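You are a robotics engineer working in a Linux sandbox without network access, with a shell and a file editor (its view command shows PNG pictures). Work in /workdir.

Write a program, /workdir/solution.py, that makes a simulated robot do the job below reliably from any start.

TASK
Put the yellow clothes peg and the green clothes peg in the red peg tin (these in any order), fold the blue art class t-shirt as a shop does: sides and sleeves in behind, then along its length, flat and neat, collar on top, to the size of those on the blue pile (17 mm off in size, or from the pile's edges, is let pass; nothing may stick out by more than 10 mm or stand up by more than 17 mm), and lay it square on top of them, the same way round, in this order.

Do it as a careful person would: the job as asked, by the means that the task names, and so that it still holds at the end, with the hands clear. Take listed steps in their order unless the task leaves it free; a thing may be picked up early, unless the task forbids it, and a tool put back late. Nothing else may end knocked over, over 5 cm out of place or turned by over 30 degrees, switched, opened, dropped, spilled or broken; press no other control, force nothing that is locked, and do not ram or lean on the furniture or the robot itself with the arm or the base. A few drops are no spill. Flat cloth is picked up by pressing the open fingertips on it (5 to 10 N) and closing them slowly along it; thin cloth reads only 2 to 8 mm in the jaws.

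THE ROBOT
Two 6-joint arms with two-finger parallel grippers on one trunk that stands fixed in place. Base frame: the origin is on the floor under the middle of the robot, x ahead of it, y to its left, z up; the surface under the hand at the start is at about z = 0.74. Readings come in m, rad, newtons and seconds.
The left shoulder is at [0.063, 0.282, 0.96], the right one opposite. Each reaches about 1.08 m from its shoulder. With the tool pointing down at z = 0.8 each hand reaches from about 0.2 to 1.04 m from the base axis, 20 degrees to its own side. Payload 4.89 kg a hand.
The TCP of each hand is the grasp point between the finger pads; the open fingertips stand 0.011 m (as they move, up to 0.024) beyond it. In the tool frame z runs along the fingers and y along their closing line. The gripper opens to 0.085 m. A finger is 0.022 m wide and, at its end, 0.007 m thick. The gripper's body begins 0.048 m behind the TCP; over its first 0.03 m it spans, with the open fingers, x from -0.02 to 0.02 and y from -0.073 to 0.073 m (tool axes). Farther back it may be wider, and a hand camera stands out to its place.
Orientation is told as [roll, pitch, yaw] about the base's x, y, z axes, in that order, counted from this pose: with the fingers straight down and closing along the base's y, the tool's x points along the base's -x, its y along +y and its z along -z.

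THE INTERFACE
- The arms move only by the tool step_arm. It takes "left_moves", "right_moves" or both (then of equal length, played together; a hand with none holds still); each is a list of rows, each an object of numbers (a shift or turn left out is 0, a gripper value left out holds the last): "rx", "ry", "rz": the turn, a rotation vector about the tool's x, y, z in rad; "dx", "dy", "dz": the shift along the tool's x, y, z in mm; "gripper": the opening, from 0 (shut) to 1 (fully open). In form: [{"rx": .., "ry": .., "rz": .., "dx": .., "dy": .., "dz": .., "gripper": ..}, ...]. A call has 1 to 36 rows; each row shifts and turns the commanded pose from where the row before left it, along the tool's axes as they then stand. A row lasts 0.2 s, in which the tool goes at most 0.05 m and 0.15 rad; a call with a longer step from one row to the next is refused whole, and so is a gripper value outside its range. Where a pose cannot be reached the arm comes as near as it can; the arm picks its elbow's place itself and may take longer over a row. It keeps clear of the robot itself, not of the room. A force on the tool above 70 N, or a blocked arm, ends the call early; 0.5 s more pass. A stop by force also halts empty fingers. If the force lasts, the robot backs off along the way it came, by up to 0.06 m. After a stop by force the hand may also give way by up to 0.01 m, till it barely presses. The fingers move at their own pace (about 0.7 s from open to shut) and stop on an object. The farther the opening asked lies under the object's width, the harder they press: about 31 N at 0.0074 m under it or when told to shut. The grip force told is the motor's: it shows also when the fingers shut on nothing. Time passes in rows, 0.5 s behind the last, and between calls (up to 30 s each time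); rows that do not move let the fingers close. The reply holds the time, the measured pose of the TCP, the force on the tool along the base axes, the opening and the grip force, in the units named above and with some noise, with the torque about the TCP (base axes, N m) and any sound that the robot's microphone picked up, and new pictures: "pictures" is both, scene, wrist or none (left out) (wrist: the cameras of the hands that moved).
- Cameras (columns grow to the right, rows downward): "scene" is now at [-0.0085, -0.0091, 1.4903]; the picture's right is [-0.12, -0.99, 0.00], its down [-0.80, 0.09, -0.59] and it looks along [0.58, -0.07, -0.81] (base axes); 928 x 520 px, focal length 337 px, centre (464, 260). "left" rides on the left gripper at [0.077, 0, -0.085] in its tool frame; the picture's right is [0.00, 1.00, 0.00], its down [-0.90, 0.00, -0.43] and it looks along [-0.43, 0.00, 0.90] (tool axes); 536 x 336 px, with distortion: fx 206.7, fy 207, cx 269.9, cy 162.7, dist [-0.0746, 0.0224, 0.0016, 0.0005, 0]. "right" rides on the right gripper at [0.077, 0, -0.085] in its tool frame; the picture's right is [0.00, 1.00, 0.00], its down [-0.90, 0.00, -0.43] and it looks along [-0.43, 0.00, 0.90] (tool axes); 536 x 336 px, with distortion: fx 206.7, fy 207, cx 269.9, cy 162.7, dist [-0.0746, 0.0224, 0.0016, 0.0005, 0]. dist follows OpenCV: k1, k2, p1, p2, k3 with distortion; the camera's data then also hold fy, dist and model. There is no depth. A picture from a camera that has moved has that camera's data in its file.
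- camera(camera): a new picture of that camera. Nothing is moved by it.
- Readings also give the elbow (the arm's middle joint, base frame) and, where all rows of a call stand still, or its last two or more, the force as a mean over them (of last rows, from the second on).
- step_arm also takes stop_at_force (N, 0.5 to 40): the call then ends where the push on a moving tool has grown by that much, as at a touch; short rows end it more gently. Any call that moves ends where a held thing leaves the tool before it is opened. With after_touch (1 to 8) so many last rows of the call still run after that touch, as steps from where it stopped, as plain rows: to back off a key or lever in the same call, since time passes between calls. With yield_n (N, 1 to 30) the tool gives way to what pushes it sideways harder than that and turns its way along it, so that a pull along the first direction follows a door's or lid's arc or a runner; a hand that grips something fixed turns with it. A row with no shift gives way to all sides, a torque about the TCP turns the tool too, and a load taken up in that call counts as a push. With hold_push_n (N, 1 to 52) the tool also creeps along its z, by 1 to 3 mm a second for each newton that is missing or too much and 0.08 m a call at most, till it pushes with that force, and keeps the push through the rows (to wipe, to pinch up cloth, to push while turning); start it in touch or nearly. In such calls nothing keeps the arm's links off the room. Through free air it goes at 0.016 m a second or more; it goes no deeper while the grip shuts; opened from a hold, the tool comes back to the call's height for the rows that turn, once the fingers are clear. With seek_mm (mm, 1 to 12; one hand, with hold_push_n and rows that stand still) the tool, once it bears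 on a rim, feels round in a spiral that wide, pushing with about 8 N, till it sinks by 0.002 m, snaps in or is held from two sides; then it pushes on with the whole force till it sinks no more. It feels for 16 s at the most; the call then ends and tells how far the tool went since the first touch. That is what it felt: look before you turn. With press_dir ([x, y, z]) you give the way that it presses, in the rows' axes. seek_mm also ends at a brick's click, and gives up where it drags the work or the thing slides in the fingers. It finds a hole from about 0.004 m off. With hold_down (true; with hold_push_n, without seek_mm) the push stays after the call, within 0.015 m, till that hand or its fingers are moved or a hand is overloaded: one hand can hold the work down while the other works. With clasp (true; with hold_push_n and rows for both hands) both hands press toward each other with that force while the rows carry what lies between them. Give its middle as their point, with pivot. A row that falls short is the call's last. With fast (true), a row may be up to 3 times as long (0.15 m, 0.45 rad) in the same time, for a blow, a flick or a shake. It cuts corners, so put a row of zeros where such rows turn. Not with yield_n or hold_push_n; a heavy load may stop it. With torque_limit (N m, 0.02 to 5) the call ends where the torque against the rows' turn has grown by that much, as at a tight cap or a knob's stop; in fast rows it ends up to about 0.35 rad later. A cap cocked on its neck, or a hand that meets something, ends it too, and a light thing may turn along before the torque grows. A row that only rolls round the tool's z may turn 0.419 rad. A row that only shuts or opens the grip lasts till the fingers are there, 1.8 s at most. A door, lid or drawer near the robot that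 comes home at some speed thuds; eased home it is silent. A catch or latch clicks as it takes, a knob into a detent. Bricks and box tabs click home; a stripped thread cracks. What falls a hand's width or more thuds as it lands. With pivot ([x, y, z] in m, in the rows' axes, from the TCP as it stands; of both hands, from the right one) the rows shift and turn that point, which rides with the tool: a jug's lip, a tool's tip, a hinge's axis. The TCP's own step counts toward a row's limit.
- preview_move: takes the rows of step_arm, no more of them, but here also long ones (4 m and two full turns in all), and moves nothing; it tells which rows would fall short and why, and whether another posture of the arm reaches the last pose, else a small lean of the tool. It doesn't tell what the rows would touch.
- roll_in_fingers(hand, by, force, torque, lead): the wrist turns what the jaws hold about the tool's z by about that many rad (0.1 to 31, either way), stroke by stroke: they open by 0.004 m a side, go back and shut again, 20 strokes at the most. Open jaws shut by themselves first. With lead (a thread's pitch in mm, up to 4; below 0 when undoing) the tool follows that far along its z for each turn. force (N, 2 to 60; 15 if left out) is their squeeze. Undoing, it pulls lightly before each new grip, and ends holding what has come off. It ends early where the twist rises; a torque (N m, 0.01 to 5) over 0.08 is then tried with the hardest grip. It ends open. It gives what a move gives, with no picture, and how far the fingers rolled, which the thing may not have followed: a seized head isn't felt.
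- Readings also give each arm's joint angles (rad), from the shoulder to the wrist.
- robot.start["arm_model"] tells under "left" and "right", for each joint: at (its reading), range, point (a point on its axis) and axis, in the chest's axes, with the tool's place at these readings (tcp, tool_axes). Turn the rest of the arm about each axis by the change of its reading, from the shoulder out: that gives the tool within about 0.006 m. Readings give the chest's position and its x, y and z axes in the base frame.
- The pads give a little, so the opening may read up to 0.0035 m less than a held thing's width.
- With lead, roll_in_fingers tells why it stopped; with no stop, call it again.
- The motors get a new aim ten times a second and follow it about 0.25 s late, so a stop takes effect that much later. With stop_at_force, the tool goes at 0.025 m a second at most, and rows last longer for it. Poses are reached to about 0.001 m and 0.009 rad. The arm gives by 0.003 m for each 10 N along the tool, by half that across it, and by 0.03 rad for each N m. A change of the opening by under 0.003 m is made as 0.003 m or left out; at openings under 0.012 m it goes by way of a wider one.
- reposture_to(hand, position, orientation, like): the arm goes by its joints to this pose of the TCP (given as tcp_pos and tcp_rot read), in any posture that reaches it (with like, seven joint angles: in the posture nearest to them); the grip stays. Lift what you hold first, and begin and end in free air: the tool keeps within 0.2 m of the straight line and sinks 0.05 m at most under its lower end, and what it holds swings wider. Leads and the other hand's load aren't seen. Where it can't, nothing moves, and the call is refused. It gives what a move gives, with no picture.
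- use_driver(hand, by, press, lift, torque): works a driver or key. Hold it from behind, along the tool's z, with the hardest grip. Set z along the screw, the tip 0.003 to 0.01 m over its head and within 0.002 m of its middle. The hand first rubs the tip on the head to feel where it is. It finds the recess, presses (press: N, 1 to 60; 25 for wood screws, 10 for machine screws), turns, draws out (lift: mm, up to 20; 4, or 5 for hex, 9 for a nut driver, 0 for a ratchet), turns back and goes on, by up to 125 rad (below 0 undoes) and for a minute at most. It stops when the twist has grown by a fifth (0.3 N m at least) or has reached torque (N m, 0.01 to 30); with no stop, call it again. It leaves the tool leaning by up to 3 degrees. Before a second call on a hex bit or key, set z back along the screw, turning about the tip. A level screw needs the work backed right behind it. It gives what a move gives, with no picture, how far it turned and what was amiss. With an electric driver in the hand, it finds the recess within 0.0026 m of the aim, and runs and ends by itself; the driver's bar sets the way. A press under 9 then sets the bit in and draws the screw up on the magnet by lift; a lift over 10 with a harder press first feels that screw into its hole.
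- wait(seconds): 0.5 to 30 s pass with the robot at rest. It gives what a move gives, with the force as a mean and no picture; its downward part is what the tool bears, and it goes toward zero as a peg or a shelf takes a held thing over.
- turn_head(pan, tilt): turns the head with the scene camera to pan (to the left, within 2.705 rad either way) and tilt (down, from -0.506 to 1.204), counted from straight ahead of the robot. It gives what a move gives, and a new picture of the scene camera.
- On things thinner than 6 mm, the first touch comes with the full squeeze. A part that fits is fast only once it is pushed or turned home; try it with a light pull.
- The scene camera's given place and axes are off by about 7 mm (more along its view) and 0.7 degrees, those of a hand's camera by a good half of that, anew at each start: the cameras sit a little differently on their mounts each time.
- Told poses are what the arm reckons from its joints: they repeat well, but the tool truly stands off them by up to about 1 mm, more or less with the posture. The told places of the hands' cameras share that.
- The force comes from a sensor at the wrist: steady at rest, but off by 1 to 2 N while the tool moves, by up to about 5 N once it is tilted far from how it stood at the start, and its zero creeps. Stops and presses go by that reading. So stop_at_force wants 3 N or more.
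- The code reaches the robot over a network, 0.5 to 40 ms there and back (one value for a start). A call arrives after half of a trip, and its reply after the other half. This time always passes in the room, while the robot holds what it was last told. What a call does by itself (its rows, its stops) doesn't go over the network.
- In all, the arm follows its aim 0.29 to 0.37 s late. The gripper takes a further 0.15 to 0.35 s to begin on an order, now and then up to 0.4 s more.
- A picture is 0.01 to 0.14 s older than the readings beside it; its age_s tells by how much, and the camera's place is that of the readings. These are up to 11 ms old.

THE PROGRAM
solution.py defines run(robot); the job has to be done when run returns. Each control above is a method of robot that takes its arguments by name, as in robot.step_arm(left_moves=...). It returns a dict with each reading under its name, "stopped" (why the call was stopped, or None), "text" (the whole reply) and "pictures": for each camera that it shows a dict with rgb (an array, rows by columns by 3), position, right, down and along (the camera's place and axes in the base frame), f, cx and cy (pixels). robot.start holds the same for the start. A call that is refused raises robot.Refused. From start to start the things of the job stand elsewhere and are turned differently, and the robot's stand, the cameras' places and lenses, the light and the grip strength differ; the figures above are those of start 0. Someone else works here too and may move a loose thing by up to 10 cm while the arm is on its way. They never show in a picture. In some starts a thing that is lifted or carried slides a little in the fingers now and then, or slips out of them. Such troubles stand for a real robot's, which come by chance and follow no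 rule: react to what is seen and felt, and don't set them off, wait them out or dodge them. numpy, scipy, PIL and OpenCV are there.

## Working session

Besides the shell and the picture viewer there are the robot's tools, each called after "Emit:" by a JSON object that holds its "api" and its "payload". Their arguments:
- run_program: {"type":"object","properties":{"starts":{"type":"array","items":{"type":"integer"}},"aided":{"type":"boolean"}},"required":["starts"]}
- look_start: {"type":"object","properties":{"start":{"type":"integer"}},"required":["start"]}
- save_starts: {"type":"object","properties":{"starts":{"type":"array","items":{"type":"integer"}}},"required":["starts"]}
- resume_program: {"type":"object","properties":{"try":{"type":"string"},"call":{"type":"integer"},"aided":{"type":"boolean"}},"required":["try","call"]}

Start 0 reads:
clock: 0.0
left_tcp_pos: [0.6034, 0.2986, 1.0211]
left_tcp_rot: [0.0, -0.001, 0.002]
left_contact_force: [0.0, 0.0, 0.0]
left_ft_torque: [0.0, 0.0, 0.0]
left_grip_width: 0.0853
left_grasp_force: 0.1
left_joint angles: [-0.023, 0.155, 0.0, 1.717, 1.873, 1.571, -0.023]
left_elbow: [0.126, 0.4151, 1.3799]
right_tcp_pos: [0.7226, -0.3134, 0.9754]
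right_tcp_rot: [0.0, 0.0, 0.002]
right_contact_force: [0.0, 0.0, 0.0]
right_ft_torque: [0.0, 0.0, 0.0]
right_grip_width: 0.0853
right_grasp_force: 0.1
right_joint angles: [-0.042, 0.452, 0.0, 1.442, 1.895, 1.571, -0.042]
right_elbow: [0.2459, -0.4208, 1.3421]
chest position: [-0.0001, 0.0003, 0.9601]
chest axes: [[1.0, 0.0004, 0.0], [-0.0004, 1.0, 0.0], [0.0, 0.0, 1.0]]
head pan, tilt: [-0.117, 0.942]
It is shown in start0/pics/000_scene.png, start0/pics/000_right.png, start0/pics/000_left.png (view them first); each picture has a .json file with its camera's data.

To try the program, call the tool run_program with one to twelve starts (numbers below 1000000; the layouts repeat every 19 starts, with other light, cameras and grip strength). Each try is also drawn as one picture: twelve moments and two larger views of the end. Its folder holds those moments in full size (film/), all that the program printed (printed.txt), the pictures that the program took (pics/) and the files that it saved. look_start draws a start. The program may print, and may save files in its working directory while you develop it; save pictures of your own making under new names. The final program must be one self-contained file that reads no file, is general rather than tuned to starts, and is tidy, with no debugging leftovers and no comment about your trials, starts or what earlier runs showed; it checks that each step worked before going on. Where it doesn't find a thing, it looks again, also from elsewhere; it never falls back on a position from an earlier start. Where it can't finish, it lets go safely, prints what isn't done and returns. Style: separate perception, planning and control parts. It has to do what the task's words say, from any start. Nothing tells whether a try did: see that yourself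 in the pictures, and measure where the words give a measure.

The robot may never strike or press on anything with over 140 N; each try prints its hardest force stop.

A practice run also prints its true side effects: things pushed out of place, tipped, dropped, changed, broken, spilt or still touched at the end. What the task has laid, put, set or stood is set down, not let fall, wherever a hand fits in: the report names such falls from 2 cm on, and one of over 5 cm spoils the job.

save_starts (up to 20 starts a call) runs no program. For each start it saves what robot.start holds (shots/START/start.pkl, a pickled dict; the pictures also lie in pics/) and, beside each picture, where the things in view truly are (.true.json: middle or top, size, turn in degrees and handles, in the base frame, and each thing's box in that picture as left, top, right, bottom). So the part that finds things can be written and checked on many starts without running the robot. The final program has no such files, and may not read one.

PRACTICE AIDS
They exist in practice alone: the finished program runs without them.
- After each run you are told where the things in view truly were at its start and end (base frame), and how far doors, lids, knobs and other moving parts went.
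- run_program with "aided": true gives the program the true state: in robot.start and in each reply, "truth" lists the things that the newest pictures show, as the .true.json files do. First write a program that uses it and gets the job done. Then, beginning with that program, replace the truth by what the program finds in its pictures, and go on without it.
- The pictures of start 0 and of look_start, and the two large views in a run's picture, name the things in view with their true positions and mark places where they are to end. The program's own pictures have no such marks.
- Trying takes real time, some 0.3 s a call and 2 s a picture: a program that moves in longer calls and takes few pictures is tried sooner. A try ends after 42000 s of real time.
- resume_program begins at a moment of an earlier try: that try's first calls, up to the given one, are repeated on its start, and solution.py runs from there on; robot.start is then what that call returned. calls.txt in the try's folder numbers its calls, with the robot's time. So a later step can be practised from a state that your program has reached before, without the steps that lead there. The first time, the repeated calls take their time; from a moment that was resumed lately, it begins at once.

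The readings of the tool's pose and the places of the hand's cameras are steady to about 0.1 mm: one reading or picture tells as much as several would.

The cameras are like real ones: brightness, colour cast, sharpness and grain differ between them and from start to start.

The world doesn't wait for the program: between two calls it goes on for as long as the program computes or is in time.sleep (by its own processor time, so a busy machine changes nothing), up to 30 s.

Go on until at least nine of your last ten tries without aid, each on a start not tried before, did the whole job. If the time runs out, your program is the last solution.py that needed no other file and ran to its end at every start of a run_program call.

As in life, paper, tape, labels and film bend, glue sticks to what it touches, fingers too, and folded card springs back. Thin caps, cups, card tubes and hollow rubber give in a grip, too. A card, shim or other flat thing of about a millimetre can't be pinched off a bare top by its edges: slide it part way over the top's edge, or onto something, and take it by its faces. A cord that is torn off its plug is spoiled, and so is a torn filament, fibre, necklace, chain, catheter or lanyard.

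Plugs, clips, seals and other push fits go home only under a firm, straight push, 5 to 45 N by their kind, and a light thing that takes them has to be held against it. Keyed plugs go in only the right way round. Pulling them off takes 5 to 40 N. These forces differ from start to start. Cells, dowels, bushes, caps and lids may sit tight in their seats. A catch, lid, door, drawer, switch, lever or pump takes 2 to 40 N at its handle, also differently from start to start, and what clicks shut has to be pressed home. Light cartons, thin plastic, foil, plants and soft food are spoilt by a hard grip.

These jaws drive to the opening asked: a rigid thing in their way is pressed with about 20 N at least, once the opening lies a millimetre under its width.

```bash
cd /workdir; ls -laR . | head -50; cat start0/pics/*.json; nproc; free -g; python3 -c "import cv2, scipy, numpy; print(cv2.__version__, scipy.__version__, numpy.__version__)"; pip list 2>/dev/null
```

```text
.:
total 16
drwxr-xr-x  4 agent agent 4096 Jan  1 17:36 .
drwxr-xr-x 22 root  root  4096 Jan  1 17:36 ..
drwxr-xr-x  2 agent agent 4096 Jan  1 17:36 pics
drwxr-xr-x  3 agent agent 4096 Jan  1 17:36 start0

./pics:
total 8
drwxr-xr-x 2 agent agent 4096 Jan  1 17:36 .
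drwxr-xr-x 4 agent agent 4096 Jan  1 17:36 ..

./start0:
total 12
drwxr-xr-x 3 agent agent 4096 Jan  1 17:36 .
drwxr-xr-x 4 agent agent 4096 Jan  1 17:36 ..
drwxr-xr-x 2 agent agent 4096 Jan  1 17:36 pics

./start0/pics:
total 1132
drwxr-xr-x 2 agent agent   4096 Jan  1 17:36 .
drwxr-xr-x 3 agent agent   4096 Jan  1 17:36 ..
-rw-r--r-- 1 agent agent    275 Jan  1  1970 000_left.json
-rw-r--r-- 1 agent agent 212329 Jan  1  1970 000_left.png
-rw-r--r-- 1 agent agent    271 Jan  1  1970 000_right.json
-rw-r--r-- 1 agent agent 227981 Jan  1  1970 000_right.png
-rw-r--r-- 1 agent agent    199 Jan  1  1970 000_scene.json
-rw-r--r-- 1 agent agent 693791 Jan  1  1970 000_scene.png
{"position": [0.5263, 0.2976, 1.1054], "right": [-0.0011, 1.0, -0.0015], "down": [0.9031, 0.0016, 0.4295], "along": [0.4295, -0.0008, -0.9031], "f": 206.7, "cx": 269.9, "cy": 162.7, "fy": 207.0, "dist": [-0.0746, 0.0224, 0.0016, 0.0005, 0], "model": "radial", "age_s": 0.032}{"position": [0.6454, -0.313, 1.0601], "right": [-0.0009, 1.0, -0.0004], "down": [0.9032, 0.001, 0.4292], "along": [0.4292, -0.0, -0.9032], "f": 206.7, "cx": 269.9, "cy": 162.7, "fy": 207.0, "dist": [-0.0746, 0.0224, 0.0016, 0.0005, 0], "model": "radial", "age_s": 0.031}{"position": [-0.0085, -0.0091, 1.4903], "right": [-0.1162, -0.9932, 0.0], "down": [-0.803, 0.0939, -0.5885], "along": [0.5845, -0.0684, -0.8085], "f": 337.2, "cx": 464.0, "cy": 260.0, "age_s": 0.02}2
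               total        used        free      shared  buff/cache   available
Mem:               3           0           3           0           0           3
Swap:              0           0           0
4.12.0 1.16.1 2.3.5
```

View /workdir/start0/pics/000_scene.png

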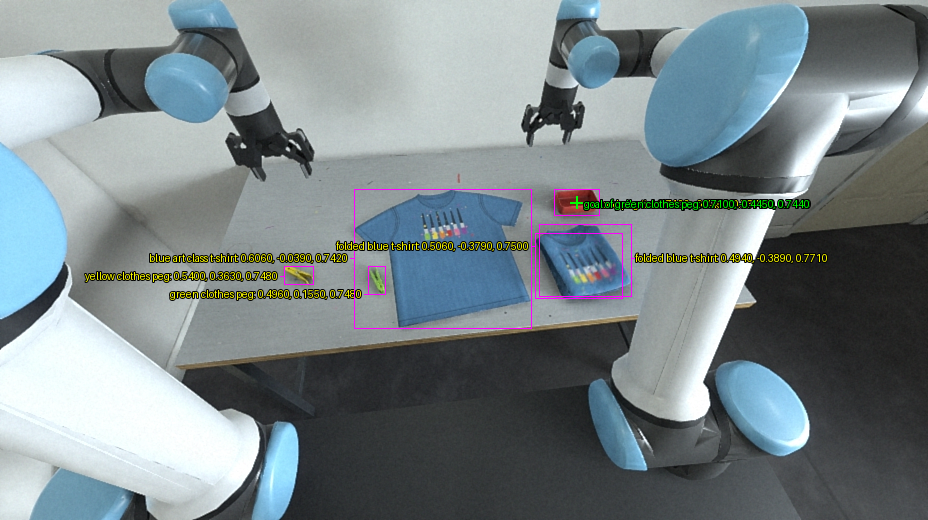

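View /workdir/start0/pics/000_right.png

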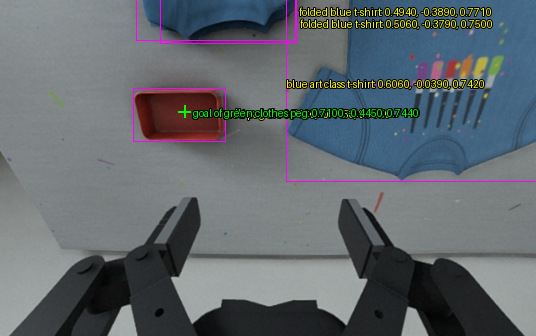

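View /workdir/start0/pics/000_left.png

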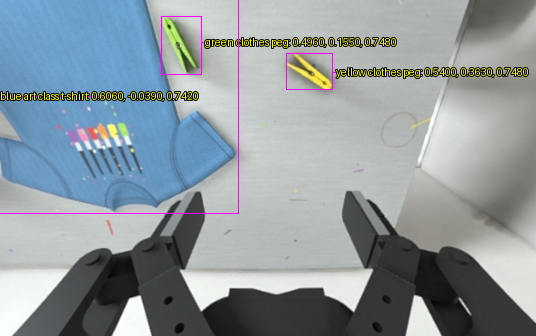

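Emit:
{"api": "save_starts", "payload": {"starts": [0,1,2,3,4,5,6,7,8,9,10,11,12,13,14,15,16,17,18]}}

```text
shots/0: start.pkl, pics/000_scene.true.json, pics/000_right.true.json, pics/000_left.true.json
shots/1: start.pkl, pics/000_scene.true.json, pics/000_right.true.json, pics/000_left.true.json
shots/2: start.pkl, pics/000_scene.true.json, pics/000_right.true.json, pics/000_left.true.json
shots/3: start.pkl, pics/000_scene.true.json, pics/000_right.true.json, pics/000_left.true.json
shots/4: start.pkl, pics/000_scene.true.json, pics/000_right.true.json, pics/000_left.true.json
shots/5: start.pkl, pics/000_scene.true.json, pics/000_right.true.json, pics/000_left.true.json
shots/6: start.pkl, pics/000_scene.true.json, pics/000_right.true.json, pics/000_left.true.json
shots/7: start.pkl, pics/000_scene.true.json, pics/000_right.true.json, pics/000_left.true.json
shots/8: start.pkl, pics/000_scene.true.json, pics/000_right.true.json, pics/000_left.true.json
shots/9: start.pkl, pics/000_scene.true.json, pics/000_right.true.json, pics/000_left.true.json
shots/10: start.pkl, pics/000_scene.true.json, pics/000_right.true.json, pics/000_left.true.json
shots/11: start.pkl, pics/000_scene.true.json, pics/000_right.true.json, pics/000_left.true.json
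shots/12: start.pkl, pics/000_scene.true.json, pics/000_right.true.json, pics/000_left.true.json
shots/13: start.pkl, pics/000_scene.true.json, pics/000_right.true.json, pics/000_left.true.json
shots/14: start.pkl, pics/000_scene.true.json, pics/000_right.true.json, pics/000_left.true.json
shots/15: start.pkl, pics/000_scene.true.json, pics/000_right.true.json, pics/000_left.true.json
shots/16: start.pkl, pics/000_scene.true.json, pics/000_right.true.json, pics/000_left.true.json
shots/17: start.pkl, pics/000_scene.true.json, pics/000_right.true.json, pics/000_left.true.json
shots/18: start.pkl, pics/000_scene.true.json, pics/000_right.true.json, pics/000_left.true.json
```

```bash
cd /workdir; ls -R shots/0; cat shots/0/pics/000_scene.true.json; echo; python3 - <<'E'
import pickle, pprint
d=pickle.load(open('shots/0/start.pkl','rb'))
for k,v in d.items():
    if k=='pictures':
        for c,p in v.items():
            print(c,{kk:(vv if kk!='rgb' else vv.shape) for kk,vv in p.items()})
    else:
        print(k,':',v)
E
```

```text
shots/0:
pics
start.pkl

shots/0/pics:
000_left.json
000_left.png
000_left.true.json
000_right.json
000_right.png
000_right.true.json
000_scene.json
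000_scene.png
000_scene.true.json
{"time_s": 0.0, "things": [{"name": "yellow clothes peg", "centre": [0.54, 0.363, 0.748], "size": [0.08, 0.021, 0.016], "yaw": -123.0, "tilt": 0, "foot_top_z": [0.74, 0.756], "box": [284, 266, 313, 284]}, {"name": "peg tin", "top": [0.71, -0.445, 0.744], "size": [0.114, 0.064], "yaw": -90.0}, {"name": "green clothes peg", "centre": [0.496, 0.155, 0.748], "size": [0.08, 0.021, 0.016], "yaw": 21.0, "tilt": 0, "foot_top_z": [0.74, 0.756], "box": [368, 266, 385, 294]}, {"name": "blue art class t-shirt", "centre": [0.606, -0.039, 0.742], "corners": [[0.358, 0.102, 0.742], [0.393, -0.229, 0.742], [0.747, -0.278, 0.743], [0.694, 0.224, 0.743]], "top_z": 0.748, "own_corners": [[0.358, 0.102, 0.742], [0.393, -0.229, 0.742], [0.747, -0.278, 0.743], [0.694, 0.224, 0.743]], "lies_open": 1.0, "neck": [0.808, -0.018, 0.742], "box": [354, 189, 531, 328]}, {"name": "red peg tin", "centre": [0.71, -0.445, 0.757], "size": [0.12, 0.07, 0.035], "yaw": -90.0, "tilt": 0, "foot_top_z": [0.74, 0.775], "box": [554, 189, 599, 215]}, {"name": "folded blue t-shirt", "centre": [0.494, -0.389, 0.771], "size": [0.189, 0.229, 0.021], "yaw": -82.0, "tilt": 0, "foot_top_z": [0.761, 0.782], "box": [539, 224, 631, 296]}, {"name": "folded blue t-shirt", "centre": [0.506, -0.379, 0.75], "size": [0.189, 0.229, 0.021], "yaw": -85.0, "tilt": 0, "foot_top_z": [0.738, 0.762], "box": [535, 233, 622, 298]}]}
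stopped : None
text : clock: 0.0
left_tcp_pos: [0.6034, 0.2986, 1.0211]
left_tcp_rot: [0.0, -0.001, 0.002]
left_contact_force: [0.0, 0.0, 0.0]
left_ft_torque: [0.0, 0.0, 0.0]
left_grip_width: 0.0853
left_grasp_force: 0.1
left_joint angles: [-0.023, 0.155, 0.0, 1.717, 1.873, 1.571, -0.023]
left_elbow: [0.126, 0.4151, 1.3799]
right_tcp_pos: [0.7226, -0.3134, 0.9754]
right_tcp_rot: [0.0, 0.0, 0.002]
right_contact_force: [0.0, 0.0, 0.0]
right_ft_torque: [0.0, 0.0, 0.0]
right_grip_width: 0.0853
right_grasp_force: 0.1
right_joint angles: [-0.042, 0.452, 0.0, 1.442, 1.895, 1.571, -0.042]
right_elbow: [0.2459, -0.4208, 1.3421]
chest position: [-0.0001, 0.0003, 0.9601]
chest axes: [[1.0, 0.0004, 0.0], [-0.0004, 1.0, 0.0], [0.0, 0.0, 1.0]]
head pan, tilt: [-0.117, 0.942]
clock : 0.0
left_tcp_pos : [0.6034, 0.2986, 1.0211]
left_tcp_rot : [0.0, -0.001, 0.002]
left_contact_force : [0.0, 0.0, 0.0]
left_ft_torque : [0.0, 0.0, 0.0]
left_grip_width : 0.0853
left_grasp_force : 0.1
left_joint angles : [-0.023, 0.155, 0.0, 1.717, 1.873, 1.571, -0.023]
left_elbow : [0.126, 0.4151, 1.3799]
right_tcp_pos : [0.7226, -0.3134, 0.9754]
right_tcp_rot : [0.0, 0.0, 0.002]
right_contact_force : [0.0, 0.0, 0.0]
right_ft_torque : [0.0, 0.0, 0.0]
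right_grip_width : 0.0853
right_grasp_force : 0.1
right_joint angles : [-0.042, 0.452, 0.0, 1.442, 1.895, 1.571, -0.042]
right_elbow : [0.2459, -0.4208, 1.3421]
chest position : [-0.0001, 0.0003, 0.9601]
chest axes : [[1.0, 0.0004, 0.0], [-0.0004, 1.0, 0.0], [0.0, 0.0, 1.0]]
head pan, tilt : [-0.117, 0.942]
scene {'position': array([-0.0085, -0.0091,  1.4903]), 'right': array([-0.1162, -0.9932,  0.    ]), 'down': array([-0.803 ,  0.0939, -0.5885]), 'along': array([ 0.5845, -0.0684, -0.8085]), 'f': 337.2, 'cx': 464.0, 'cy': 260.0, 'age_s': 0.02, 'rgb': (520, 928, 3)}
right {'position': array([ 0.6454, -0.313 ,  1.0601]), 'right': array([-9.e-04,  1.e+00, -4.e-04]), 'down': array([0.9032, 0.001 , 0.4292]), 'along': array([ 0.4292, -0.    , -0.9032]), 'f': 206.7, 'cx': 269.9, 'cy': 162.7, 'fy': 207.0, 'dist': array([-0.0746,  0.0224,  0.0016,  0.0005,  0.    ]), 'model': 'radial', 'age_s': 0.031, 'rgb': (336, 536, 3)}
left {'position': array([0.5263, 0.2976, 1.1054]), 'right': array([-0.0011,  1.    , -0.0015]), 'down': array([0.9031, 0.0016, 0.4295]), 'along': array([ 4.295e-01, -8.000e-04, -9.031e-01]), 'f': 206.7, 'cx': 269.9, 'cy': 162.7, 'fy': 207.0, 'dist': array([-0.0746,  0.0224,  0.0016,  0.0005,  0.    ]), 'model': 'radial', 'age_s': 0.032, 'rgb': (336, 536, 3)}
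arm_model : {'left': {'at': [-0.02286, 0.15621, 0.0, 1.71705, 1.87344, 1.57027, -0.02199], 'range': [[-2.96706, 2.96706], [-1.65806, 1.95477], [0.0, 0.0], [0.03491, 2.86234], [-1.15192, 4.76475], [-2.96706, 2.96706], [-3.05433, 3.05433]], 'point': [[0.06, 0.42, 0.0], [0.0632, 0.282, 0.0], [0.0632, 0.282, 0.0], [0.1263, 0.4145, 0.4198], [0.5004, 0.423, 0.303], [0.5033, 0.2961, 0.303], [0.6033, 0.2983, 0.2031]], 'axis': [[0.0, 0.0, -1.0], [-0.0228, 0.9997, 0.0], [0.0, 0.0, 0.0], [-0.0228, 0.9997, 0.0], [0.0228, -0.9997, 0.0], [0.9997, 0.0228, 0.0002], [-0.0002, 0.0006, 1.0]], 'slides': [False, False, False, False, False, False, False], 'tcp': [0.6033, 0.2982, 0.061], 'tool_axes': [[-1.0, -0.0008, -0.0002], [-0.0008, 1.0, -0.0006], [0.0002, -0.0006, -1.0]]}, 'right': {'at': [-0.04206, 0.45274, 0.0, 1.44199, 1.89473, 1.5708, -0.04276], 'range': [[-2.96706, 2.96706], [-1.65806, 1.95477], [0.0, 0.0], [0.03491, 2.86234], [-1.15192, 4.76475], [-2.96706, 2.96706], [-3.05433, 3.05433]], 'point': [[0.06, -0.42, 0.0], [0.0658, -0.2821, 0.0], [0.0658, -0.2821, 0.0], [0.246, -0.4208, 0.3822], [0.6173, -0.4365, 0.2574], [0.6227, -0.3096, 0.2574], [0.7226, -0.3138, 0.1574]], 'axis': [[0.0, 0.0, 1.0], [0.0421, 0.9991, 0.0], [0.0, 0.0, 0.0], [0.0421, 0.9991, 0.0], [-0.0421, -0.9991, 0.0], [-0.9991, 0.0421, 0.0], [0.0, 0.0001, -1.0]], 'slides': [False, False, False, False, False, False, False], 'tcp': [0.7226, -0.3138, 0.0154], 'tool_axes': [[-1.0, -0.0007, 0.0], [-0.0007, 1.0, 0.0001], [0.0, 0.0001, -1.0]]}}
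```

```bash
cd /workdir; mkdir -p view; python3 - <<'E'
import pickle, cv2, numpy as np, json
ims=[]
for s in range(19):
    d=pickle.load(open(f'shots/{s}/start.pkl','rb'))
    im=d['pictures']['scene']['rgb'][:,:,::-1].copy()
    cv2.putText(im,str(s),(10,40),0,1.4,(0,0,255),3)
    ims.append(im)
    t=json.load(open(f'shots/{s}/pics/000_scene.true.json'))
    print(s, d['left_tcp_pos'], d['right_tcp_pos'], d['pictures']['scene']['position'], d['pictures']['scene']['f'])
ims.append(np.zeros_like(ims[0]))
for k in range(0,20,4):
    a=np.vstack([np.hstack(ims[k:k+2]),np.hstack(ims[k+2:k+4])])
    cv2.imwrite(f'view/scenes{k//4}.png',a)
E
```

```text
0 [0.6034, 0.2986, 1.0211] [0.7226, -0.3134, 0.9754] [-0.0085 -0.0091  1.4903] 337.2
1 [0.6273, 0.2761, 1.0604] [0.4959, -0.2612, 1.0662] [-3.3000e-03  5.0000e-04  1.4966e+00] 315.3
2 [0.6158, 0.4046, 1.0618] [0.6089, -0.195, 0.9743] [ 0.0025 -0.0237  1.5117] 310.6
3 [0.581, 0.3338, 0.9926] [0.5571, -0.0658, 1.0771] [-5.0000e-04  2.8000e-03  1.5007e+00] 404.9
4 [0.579, 0.3263, 1.0741] [0.5913, -0.2585, 1.0103] [-0.0016 -0.0024  1.499 ] 325.3
5 [0.5773, 0.5413, 1.0609] [0.5603, -0.0023, 1.0509] [-0.0033  0.0086  1.4971] 322.5
6 [0.5113, 0.3695, 1.0095] [0.5592, -0.0388, 0.9782] [-0.0039  0.0152  1.4976] 336.9
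7 [0.6623, 0.348, 0.9762] [0.5893, -0.1125, 1.0811] [-0.0032  0.0105  1.4976] 378.6
8 [0.5595, 0.244, 1.0822] [0.6807, -0.2338, 1.0286] [-1.1000e-03  8.0000e-04  1.4998e+00] 314.6
9 [0.5288, 0.3834, 1.0403] [0.5364, -0.1627, 1.0367] [-8.0000e-04  9.3000e-03  1.5011e+00] 320.4
10 [0.5941, 0.2895, 1.045] [0.5264, -0.192, 1.0627] [-0.0067  0.0069  1.4924] 331.7
11 [0.6474, 0.347, 0.9972] [0.6885, -0.236, 1.0331] [-0.0032 -0.0053  1.4968] 320.7
12 [0.6357, 0.4918, 1.0413] [0.5578, -0.0512, 1.0352] [-0.0096  0.0113  1.4894] 352.8
13 [0.5649, 0.3668, 1.0763] [0.6057, -0.062, 0.9825] [-0.0023  0.0087  1.4985] 333.1
14 [0.5926, 0.3005, 1.0605] [0.639, -0.2597, 1.0649] [-0.0046  0.0078  1.4953] 416.8
15 [0.674, 0.2407, 1.0636] [0.6838, -0.3613, 1.0303] [-0.0045 -0.0081  1.4954] 418.9
16 [0.6359, 0.3103, 1.0128] [0.543, -0.14, 1.0363] [-0.0036  0.0104  1.4971] 388.9
17 [0.6477, 0.3293, 0.9741] [0.5528, -0.0889, 1.0507] [-8.0000e-04 -3.7000e-03  1.5005e+00] 370.3
18 [0.4843, 0.4139, 0.9974] [0.6435, -0.0621, 0.9732] [-0.0045  0.0152  1.4969] 424.3
```

View /workdir/view/scenes0.png

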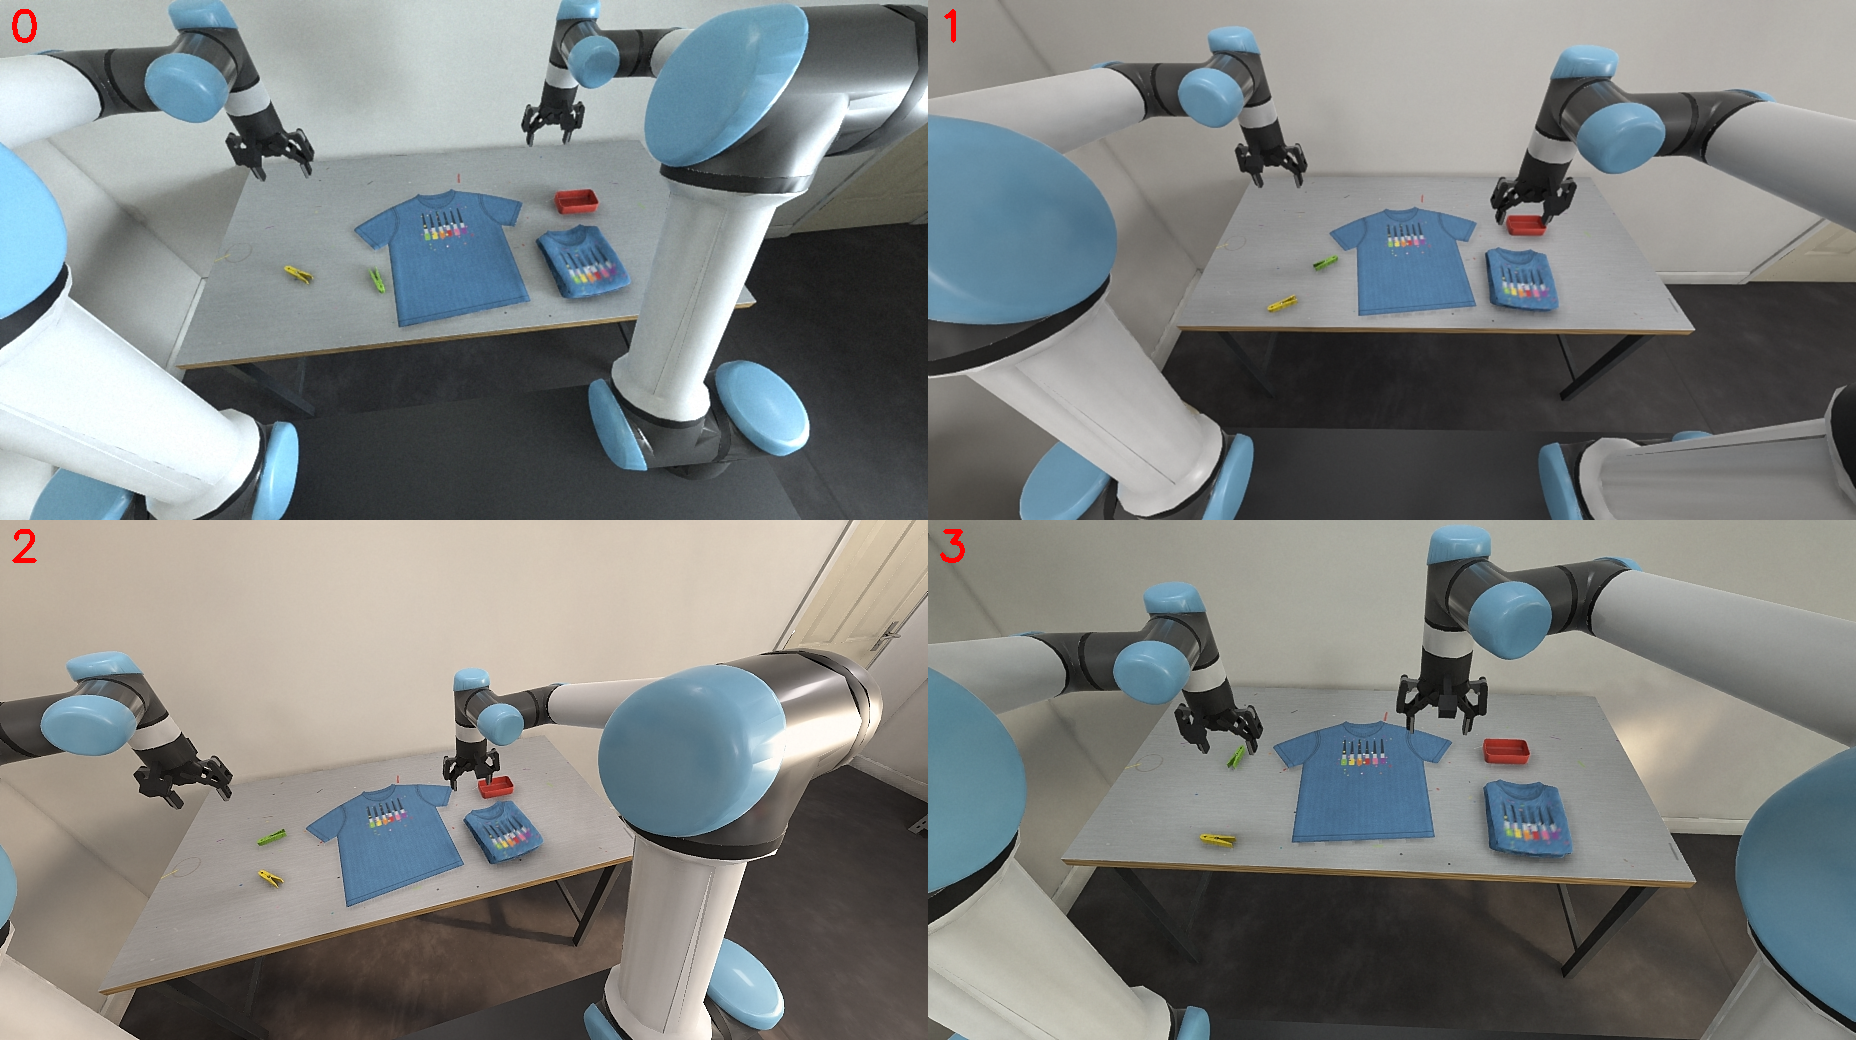

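View /workdir/view/scenes1.png

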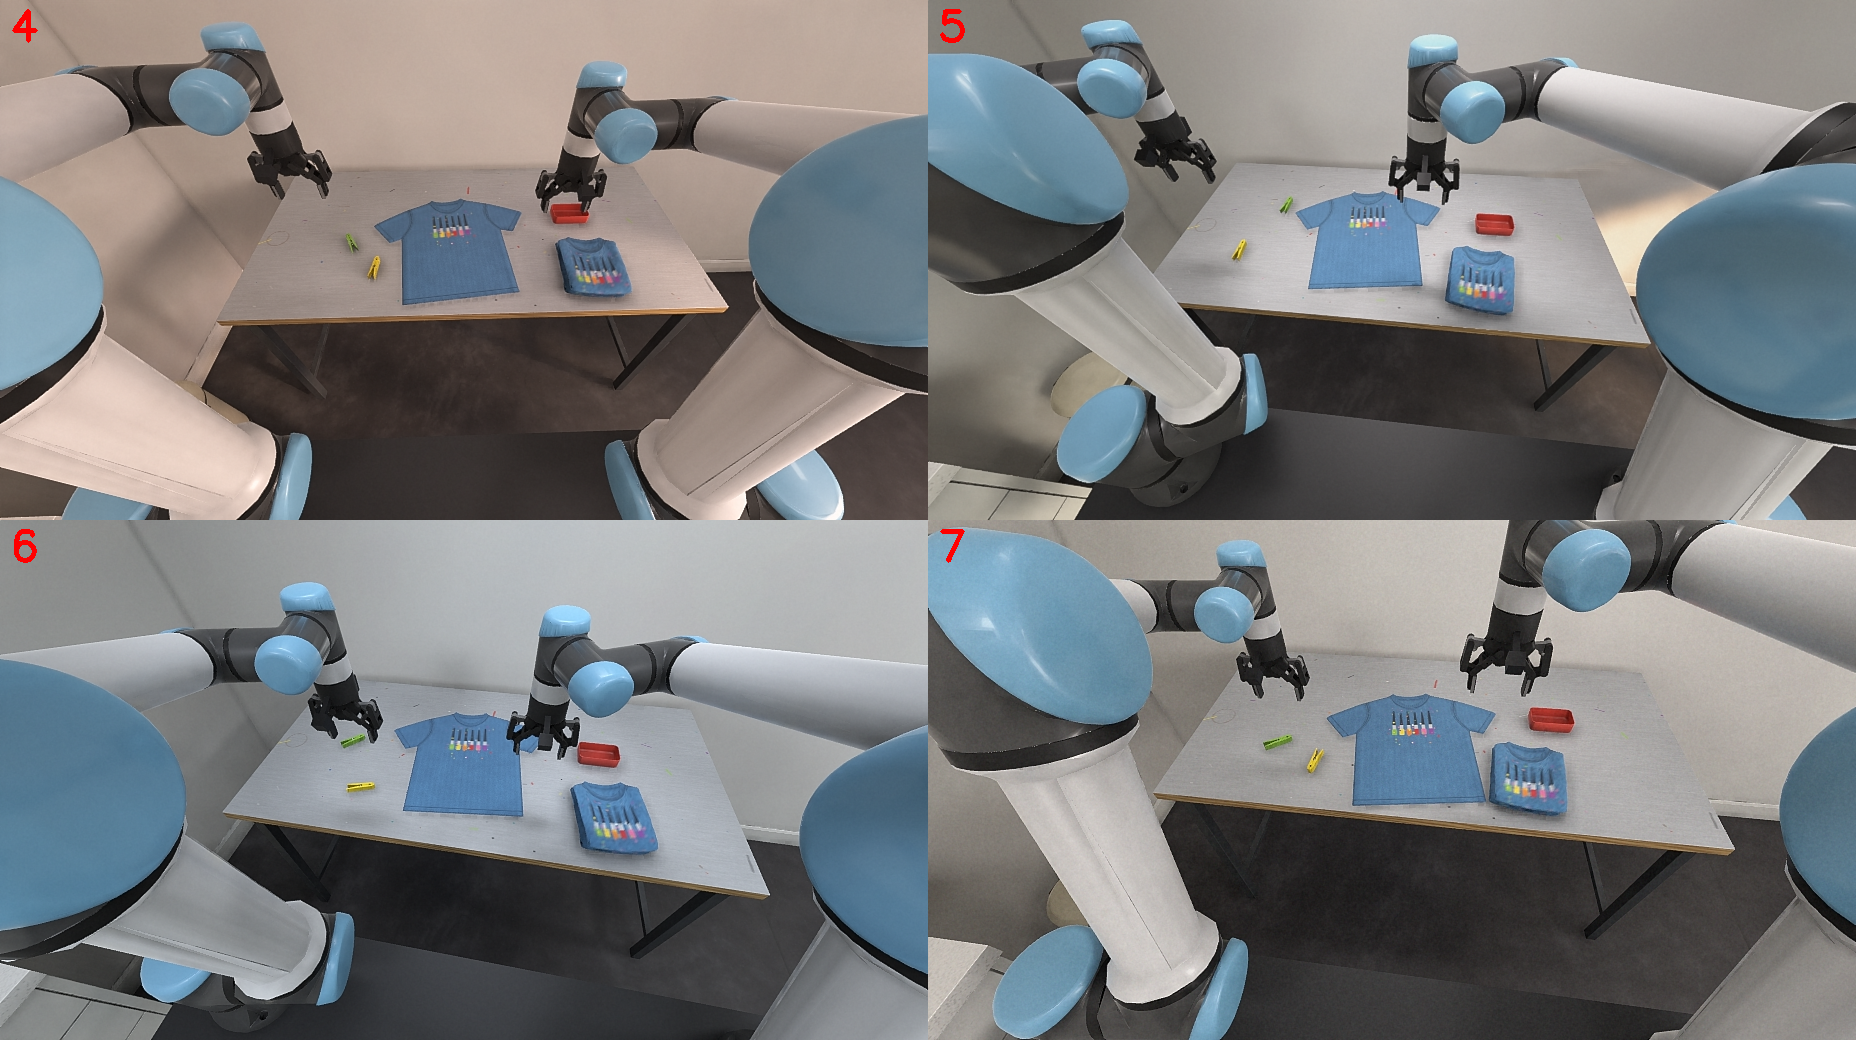

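```bash
cd /workdir; python3 - <<'E'
import json, numpy as np
for s in range(19):
    things={}
    for c in ['scene','left','right']:
        t=json.load(open(f'shots/{s}/pics/000_{c}.true.json'))
        for th in t['things']:
            things[(th['name'],tuple(th.get('centre',th.get('top'))))]=th
    print('---',s)
    for k,th in things.items():
        if 'corners' in th:
            c=np.array(th['own_corners']); n=np.array(th['neck'])
            hem=(c[0]+c[1])/2
            ax=n-hem
            print('  ',th['name'],th['centre'][:3],'hemw %.3f len %.3f span %.3f ang %.0f'%(np.linalg.norm(c[0]-c[1]),np.linalg.norm(ax),np.linalg.norm(c[2]-c[3]),np.degrees(np.arctan2(ax[1],ax[0]))),'hem',hem[:2].round(3),th['top_z'],th['lies_open'])
        elif th['name']!='peg tin':
            print('  ',th['name'],th.get('centre',th.get('top')),th['size'],th['yaw'])
E
```

```text
--- 0
   yellow clothes peg [0.54, 0.363, 0.748] [0.08, 0.021, 0.016] -123.0
   green clothes peg [0.496, 0.155, 0.748] [0.08, 0.021, 0.016] 21.0
   blue art class t-shirt [0.606, -0.039, 0.742] hemw 0.333 len 0.435 span 0.505 ang 6 hem [ 0.376 -0.064] 0.748 1.0
   red peg tin [0.71, -0.445, 0.757] [0.12, 0.07, 0.035] -90.0
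   folded blue t-shirt [0.494, -0.389, 0.771] [0.189, 0.229, 0.021] -82.0
   folded blue t-shirt [0.506, -0.379, 0.75] [0.189, 0.229, 0.021] -85.0
--- 1
   yellow clothes peg [0.49, 0.319, 0.748] [0.08, 0.021, 0.016] -61.0
   green clothes peg [0.647, 0.219, 0.748] [0.08, 0.021, 0.016] 124.0
   blue art class t-shirt [0.706, -0.039, 0.742] hemw 0.333 len 0.435 span 0.505 ang 6 hem [ 0.476 -0.064] 0.748 1.0
   folded blue t-shirt [0.584, -0.368, 0.771] [0.189, 0.229, 0.021] -95.0
   folded blue t-shirt [0.594, -0.371, 0.75] [0.189, 0.229, 0.021] -98.0
--- 2
   yellow clothes peg [0.624, 0.39, 0.748] [0.08, 0.021, 0.016] -131.0
   green clothes peg [0.783, 0.415, 0.748] [0.08, 0.021, 0.016] -69.0
   blue art class t-shirt [0.732, 0.047, 0.742] hemw 0.333 len 0.434 span 0.505 ang 8 hem [0.503 0.015] 0.748 1.0
   folded blue t-shirt [0.611, -0.296, 0.771] [0.189, 0.229, 0.021] -80.0
   folded blue t-shirt [0.622, -0.284, 0.75] [0.189, 0.229, 0.021] -83.0
   red peg tin [0.81, -0.345, 0.757] [0.12, 0.07, 0.035] -90.0
--- 3
   yellow clothes peg [0.534, 0.413, 0.748] [0.08, 0.021, 0.016] -97.0
   green clothes peg [0.816, 0.453, 0.748] [0.08, 0.021, 0.016] 172.0
   blue art class t-shirt [0.784, 0.099, 0.742] hemw 0.332 len 0.434 span 0.505 ang 5 hem [0.554 0.078] 0.749 1.0
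   folded blue t-shirt [0.627, -0.307, 0.771] [0.189, 0.229, 0.021] -93.0
   folded blue t-shirt [0.637, -0.306, 0.75] [0.189, 0.229, 0.021] -95.0
--- 4
   yellow clothes peg [0.643, 0.248, 0.748] [0.08, 0.021, 0.016] 174.0
   green clothes peg [0.752, 0.34, 0.748] [0.08, 0.021, 0.016] -152.0
   blue art class t-shirt [0.756, 0.011, 0.742] hemw 0.333 len 0.435 span 0.505 ang 6 hem [ 0.526 -0.013] 0.748 1.0
   folded blue t-shirt [0.622, -0.405, 0.771] [0.189, 0.229, 0.021] -93.0
   folded blue t-shirt [0.632, -0.405, 0.75] [0.189, 0.229, 0.021] -96.0
   red peg tin [0.86, -0.395, 0.757] [0.12, 0.07, 0.035] -90.0
--- 5
   yellow clothes peg [0.629, 0.566, 0.748] [0.08, 0.021, 0.016] -178.0
   green clothes peg [0.861, 0.486, 0.748] [0.08, 0.021, 0.016] 175.0
   blue art class t-shirt [0.756, 0.175, 0.742] hemw 0.333 len 0.434 span 0.504 ang 8 hem [0.527 0.144] 0.748 1.0
   folded blue t-shirt [0.58, -0.187, 0.771] [0.189, 0.229, 0.021] -97.0
   folded blue t-shirt [0.59, -0.191, 0.75] [0.189, 0.229, 0.021] -100.0
--- 6
   yellow clothes peg [0.572, 0.443, 0.748] [0.08, 0.021, 0.016] 107.0
   green clothes peg [0.76, 0.544, 0.748] [0.08, 0.021, 0.016] 133.0
   blue art class t-shirt [0.761, 0.158, 0.742] hemw 0.333 len 0.435 span 0.505 ang 6 hem [0.531 0.132] 0.748 1.0
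   folded blue t-shirt [0.579, -0.262, 0.771] [0.189, 0.229, 0.021] -83.0
   folded blue t-shirt [0.59, -0.253, 0.75] [0.189, 0.229, 0.021] -86.0
   red peg tin [0.81, -0.245, 0.757] [0.12, 0.07, 0.035] -90.0
--- 7
   yellow clothes peg [0.677, 0.308, 0.748] [0.08, 0.021, 0.016] -7.0
   green clothes peg [0.738, 0.432, 0.748] [0.08, 0.021, 0.016] 124.0
   blue art class t-shirt [0.797, 0.049, 0.742] hemw 0.334 len 0.435 span 0.505 ang 9 hem [0.568 0.014] 0.748 1.0
   folded blue t-shirt [0.676, -0.256, 0.771] [0.189, 0.229, 0.021] -95.0
   folded blue t-shirt [0.686, -0.258, 0.75] [0.189, 0.229, 0.021] -98.0
--- 8
   yellow clothes peg [0.65, 0.241, 0.748] [0.08, 0.021, 0.016] -93.0
   green clothes peg [0.788, 0.31, 0.748] [0.08, 0.021, 0.016] 137.0
   blue art class t-shirt [0.806, 0.011, 0.742] hemw 0.333 len 0.435 span 0.505 ang 6 hem [ 0.576 -0.013] 0.748 1.0
   folded blue t-shirt [0.691, -0.342, 0.771] [0.189, 0.229, 0.021] -75.0
   folded blue t-shirt [0.701, -0.329, 0.75] [0.189, 0.229, 0.021] -78.0
   red peg tin [0.91, -0.395, 0.757] [0.12, 0.07, 0.035] -90.0
--- 9
   yellow clothes peg [0.636, 0.382, 0.748] [0.08, 0.021, 0.016] 61.0
   green clothes peg [0.815, 0.398, 0.748] [0.08, 0.021, 0.016] -35.0
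   blue art class t-shirt [0.852, 0.112, 0.742] hemw 0.333 len 0.434 span 0.505 ang 2 hem [0.621 0.104] 0.748 1.0
   folded blue t-shirt [0.68, -0.21, 0.771] [0.189, 0.229, 0.021] -82.0
   folded blue t-shirt [0.691, -0.199, 0.75] [0.189, 0.229, 0.021] -85.0
--- 10
   yellow clothes peg [0.534, 0.378, 0.748] [0.08, 0.021, 0.016] 156.0
   green clothes peg [0.497, 0.225, 0.748] [0.08, 0.021, 0.016] 22.0
   blue art class t-shirt [0.706, 0.011, 0.742] hemw 0.333 len 0.435 span 0.505 ang 6 hem [ 0.476 -0.013] 0.748 1.0
   folded blue t-shirt [0.586, -0.313, 0.771] [0.189, 0.229, 0.021] -83.0
   folded blue t-shirt [0.598, -0.304, 0.75] [0.189, 0.229, 0.021] -86.0
--- 11
   yellow clothes peg [0.5, 0.255, 0.748] [0.08, 0.021, 0.016] -71.0
   green clothes peg [0.636, 0.276, 0.748] [0.08, 0.021, 0.016] 42.0
   blue art class t-shirt [0.706, 0.061, 0.742] hemw 0.333 len 0.435 span 0.505 ang 6 hem [0.476 0.037] 0.748 1.0
   folded blue t-shirt [0.582, -0.332, 0.771] [0.189, 0.229, 0.021] -96.0
   folded blue t-shirt [0.592, -0.335, 0.75] [0.189, 0.229, 0.021] -99.0
   red peg tin [0.81, -0.345, 0.757] [0.12, 0.07, 0.035] -90.0
--- 12
   yellow clothes peg [0.591, 0.358, 0.748] [0.08, 0.021, 0.016] -179.0
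   green clothes peg [0.629, 0.466, 0.748] [0.08, 0.021, 0.016] -10.0
   blue art class t-shirt [0.576, 0.111, 0.742] hemw 0.333 len 0.434 span 0.502 ang 6 hem [0.346 0.088] 0.755 1.0
   folded blue t-shirt [0.497, -0.233, 0.771] [0.189, 0.229, 0.021] -100.0
   folded blue t-shirt [0.507, -0.236, 0.75] [0.189, 0.229, 0.021] -102.0
   red peg tin [0.71, -0.295, 0.757] [0.12, 0.07, 0.035] -90.0
--- 13
   yellow clothes peg [0.618, 0.427, 0.748] [0.08, 0.021, 0.016] -30.0
   green clothes peg [0.777, 0.455, 0.748] [0.08, 0.021, 0.016] -95.0
   blue art class t-shirt [0.767, 0.151, 0.742] hemw 0.333 len 0.435 span 0.504 ang 4 hem [0.536 0.137] 0.748 1.0
   folded blue t-shirt [0.618, -0.23, 0.771] [0.189, 0.229, 0.021] -86.0
   folded blue t-shirt [0.63, -0.224, 0.75] [0.189, 0.229, 0.021] -89.0
   red peg tin [0.86, -0.245, 0.757] [0.12, 0.07, 0.035] -90.0
--- 14
   yellow clothes peg [0.464, 0.34, 0.748] [0.08, 0.021, 0.016] -134.0
   green clothes peg [0.573, 0.289, 0.748] [0.08, 0.021, 0.016] -35.0
   blue art class t-shirt [0.713, 0.001, 0.742] hemw 0.333 len 0.434 span 0.505 ang 6 hem [ 0.483 -0.024] 0.749 1.0
   folded blue t-shirt [0.54, -0.374, 0.771] [0.189, 0.229, 0.021] -87.0
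   folded blue t-shirt [0.552, -0.368, 0.75] [0.189, 0.229, 0.021] -89.0
   red peg tin [0.76, -0.395, 0.757] [0.12, 0.07, 0.035] -90.0
--- 15
   yellow clothes peg [0.452, 0.235, 0.748] [0.08, 0.021, 0.016] -132.0
   green clothes peg [0.621, 0.255, 0.748] [0.08, 0.021, 0.016] -119.0
   blue art class t-shirt [0.656, -0.039, 0.742] hemw 0.333 len 0.435 span 0.505 ang 6 hem [ 0.426 -0.064] 0.748 1.0
   red peg tin [0.76, -0.445, 0.757] [0.12, 0.07, 0.035] -90.0
   folded blue t-shirt [0.549, -0.477, 0.771] [0.189, 0.229, 0.021] -92.0
   folded blue t-shirt [0.559, -0.476, 0.75] [0.189, 0.229, 0.021] -95.0
--- 16
   yellow clothes peg [0.562, 0.35, 0.748] [0.08, 0.021, 0.016] 58.0
   green clothes peg [0.738, 0.412, 0.748] [0.08, 0.021, 0.016] 3.0
   blue art class t-shirt [0.756, 0.061, 0.742] hemw 0.333 len 0.435 span 0.505 ang 6 hem [0.526 0.037] 0.748 1.0
   folded blue t-shirt [0.643, -0.368, 0.771] [0.189, 0.229, 0.021] -74.0
   folded blue t-shirt [0.653, -0.356, 0.75] [0.189, 0.229, 0.021] -77.0
--- 17
   yellow clothes peg [0.678, 0.374, 0.748] [0.08, 0.021, 0.016] 95.0
   green clothes peg [0.841, 0.404, 0.748] [0.08, 0.021, 0.016] -154.0
   blue art class t-shirt [0.793, 0.045, 0.742] hemw 0.332 len 0.434 span 0.505 ang 5 hem [0.562 0.025] 0.749 1.0
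   folded blue t-shirt [0.658, -0.315, 0.771] [0.189, 0.229, 0.021] -86.0
   folded blue t-shirt [0.67, -0.308, 0.75] [0.189, 0.229, 0.021] -89.0
--- 18
   yellow clothes peg [0.634, 0.398, 0.748] [0.08, 0.021, 0.016] 44.0
   green clothes peg [0.744, 0.507, 0.748] [0.08, 0.021, 0.016] 52.0
   blue art class t-shirt [0.756, 0.161, 0.742] hemw 0.333 len 0.435 span 0.505 ang 6 hem [0.526 0.136] 0.748 1.0
   folded blue t-shirt [0.641, -0.238, 0.771] [0.189, 0.229, 0.021] -105.0
   folded blue t-shirt [0.65, -0.237, 0.75] [0.189, 0.229, 0.021] -108.0
   red peg tin [0.86, -0.245, 0.757] [0.12, 0.07, 0.035] -90.0
```

```bash
cd /workdir; python3 - <<'E'
import pickle, cv2, numpy as np, json
ims=[]
for s in range(8,19):
    d=pickle.load(open(f'shots/{s}/start.pkl','rb'))
    im=d['pictures']['scene']['rgb'][:,:,::-1].copy()
    im=im[80:440,150:800].copy()
    cv2.putText(im,str(s),(10,40),0,1.4,(0,0,255),3)
    ims.append(im)
ims.append(np.zeros_like(ims[0]))
a=np.vstack([np.hstack(ims[k:k+3]) for k in range(0,12,3)])
cv2.imwrite(f'view/scenes_rest.png',a)
E
```

```text
(no output)
```

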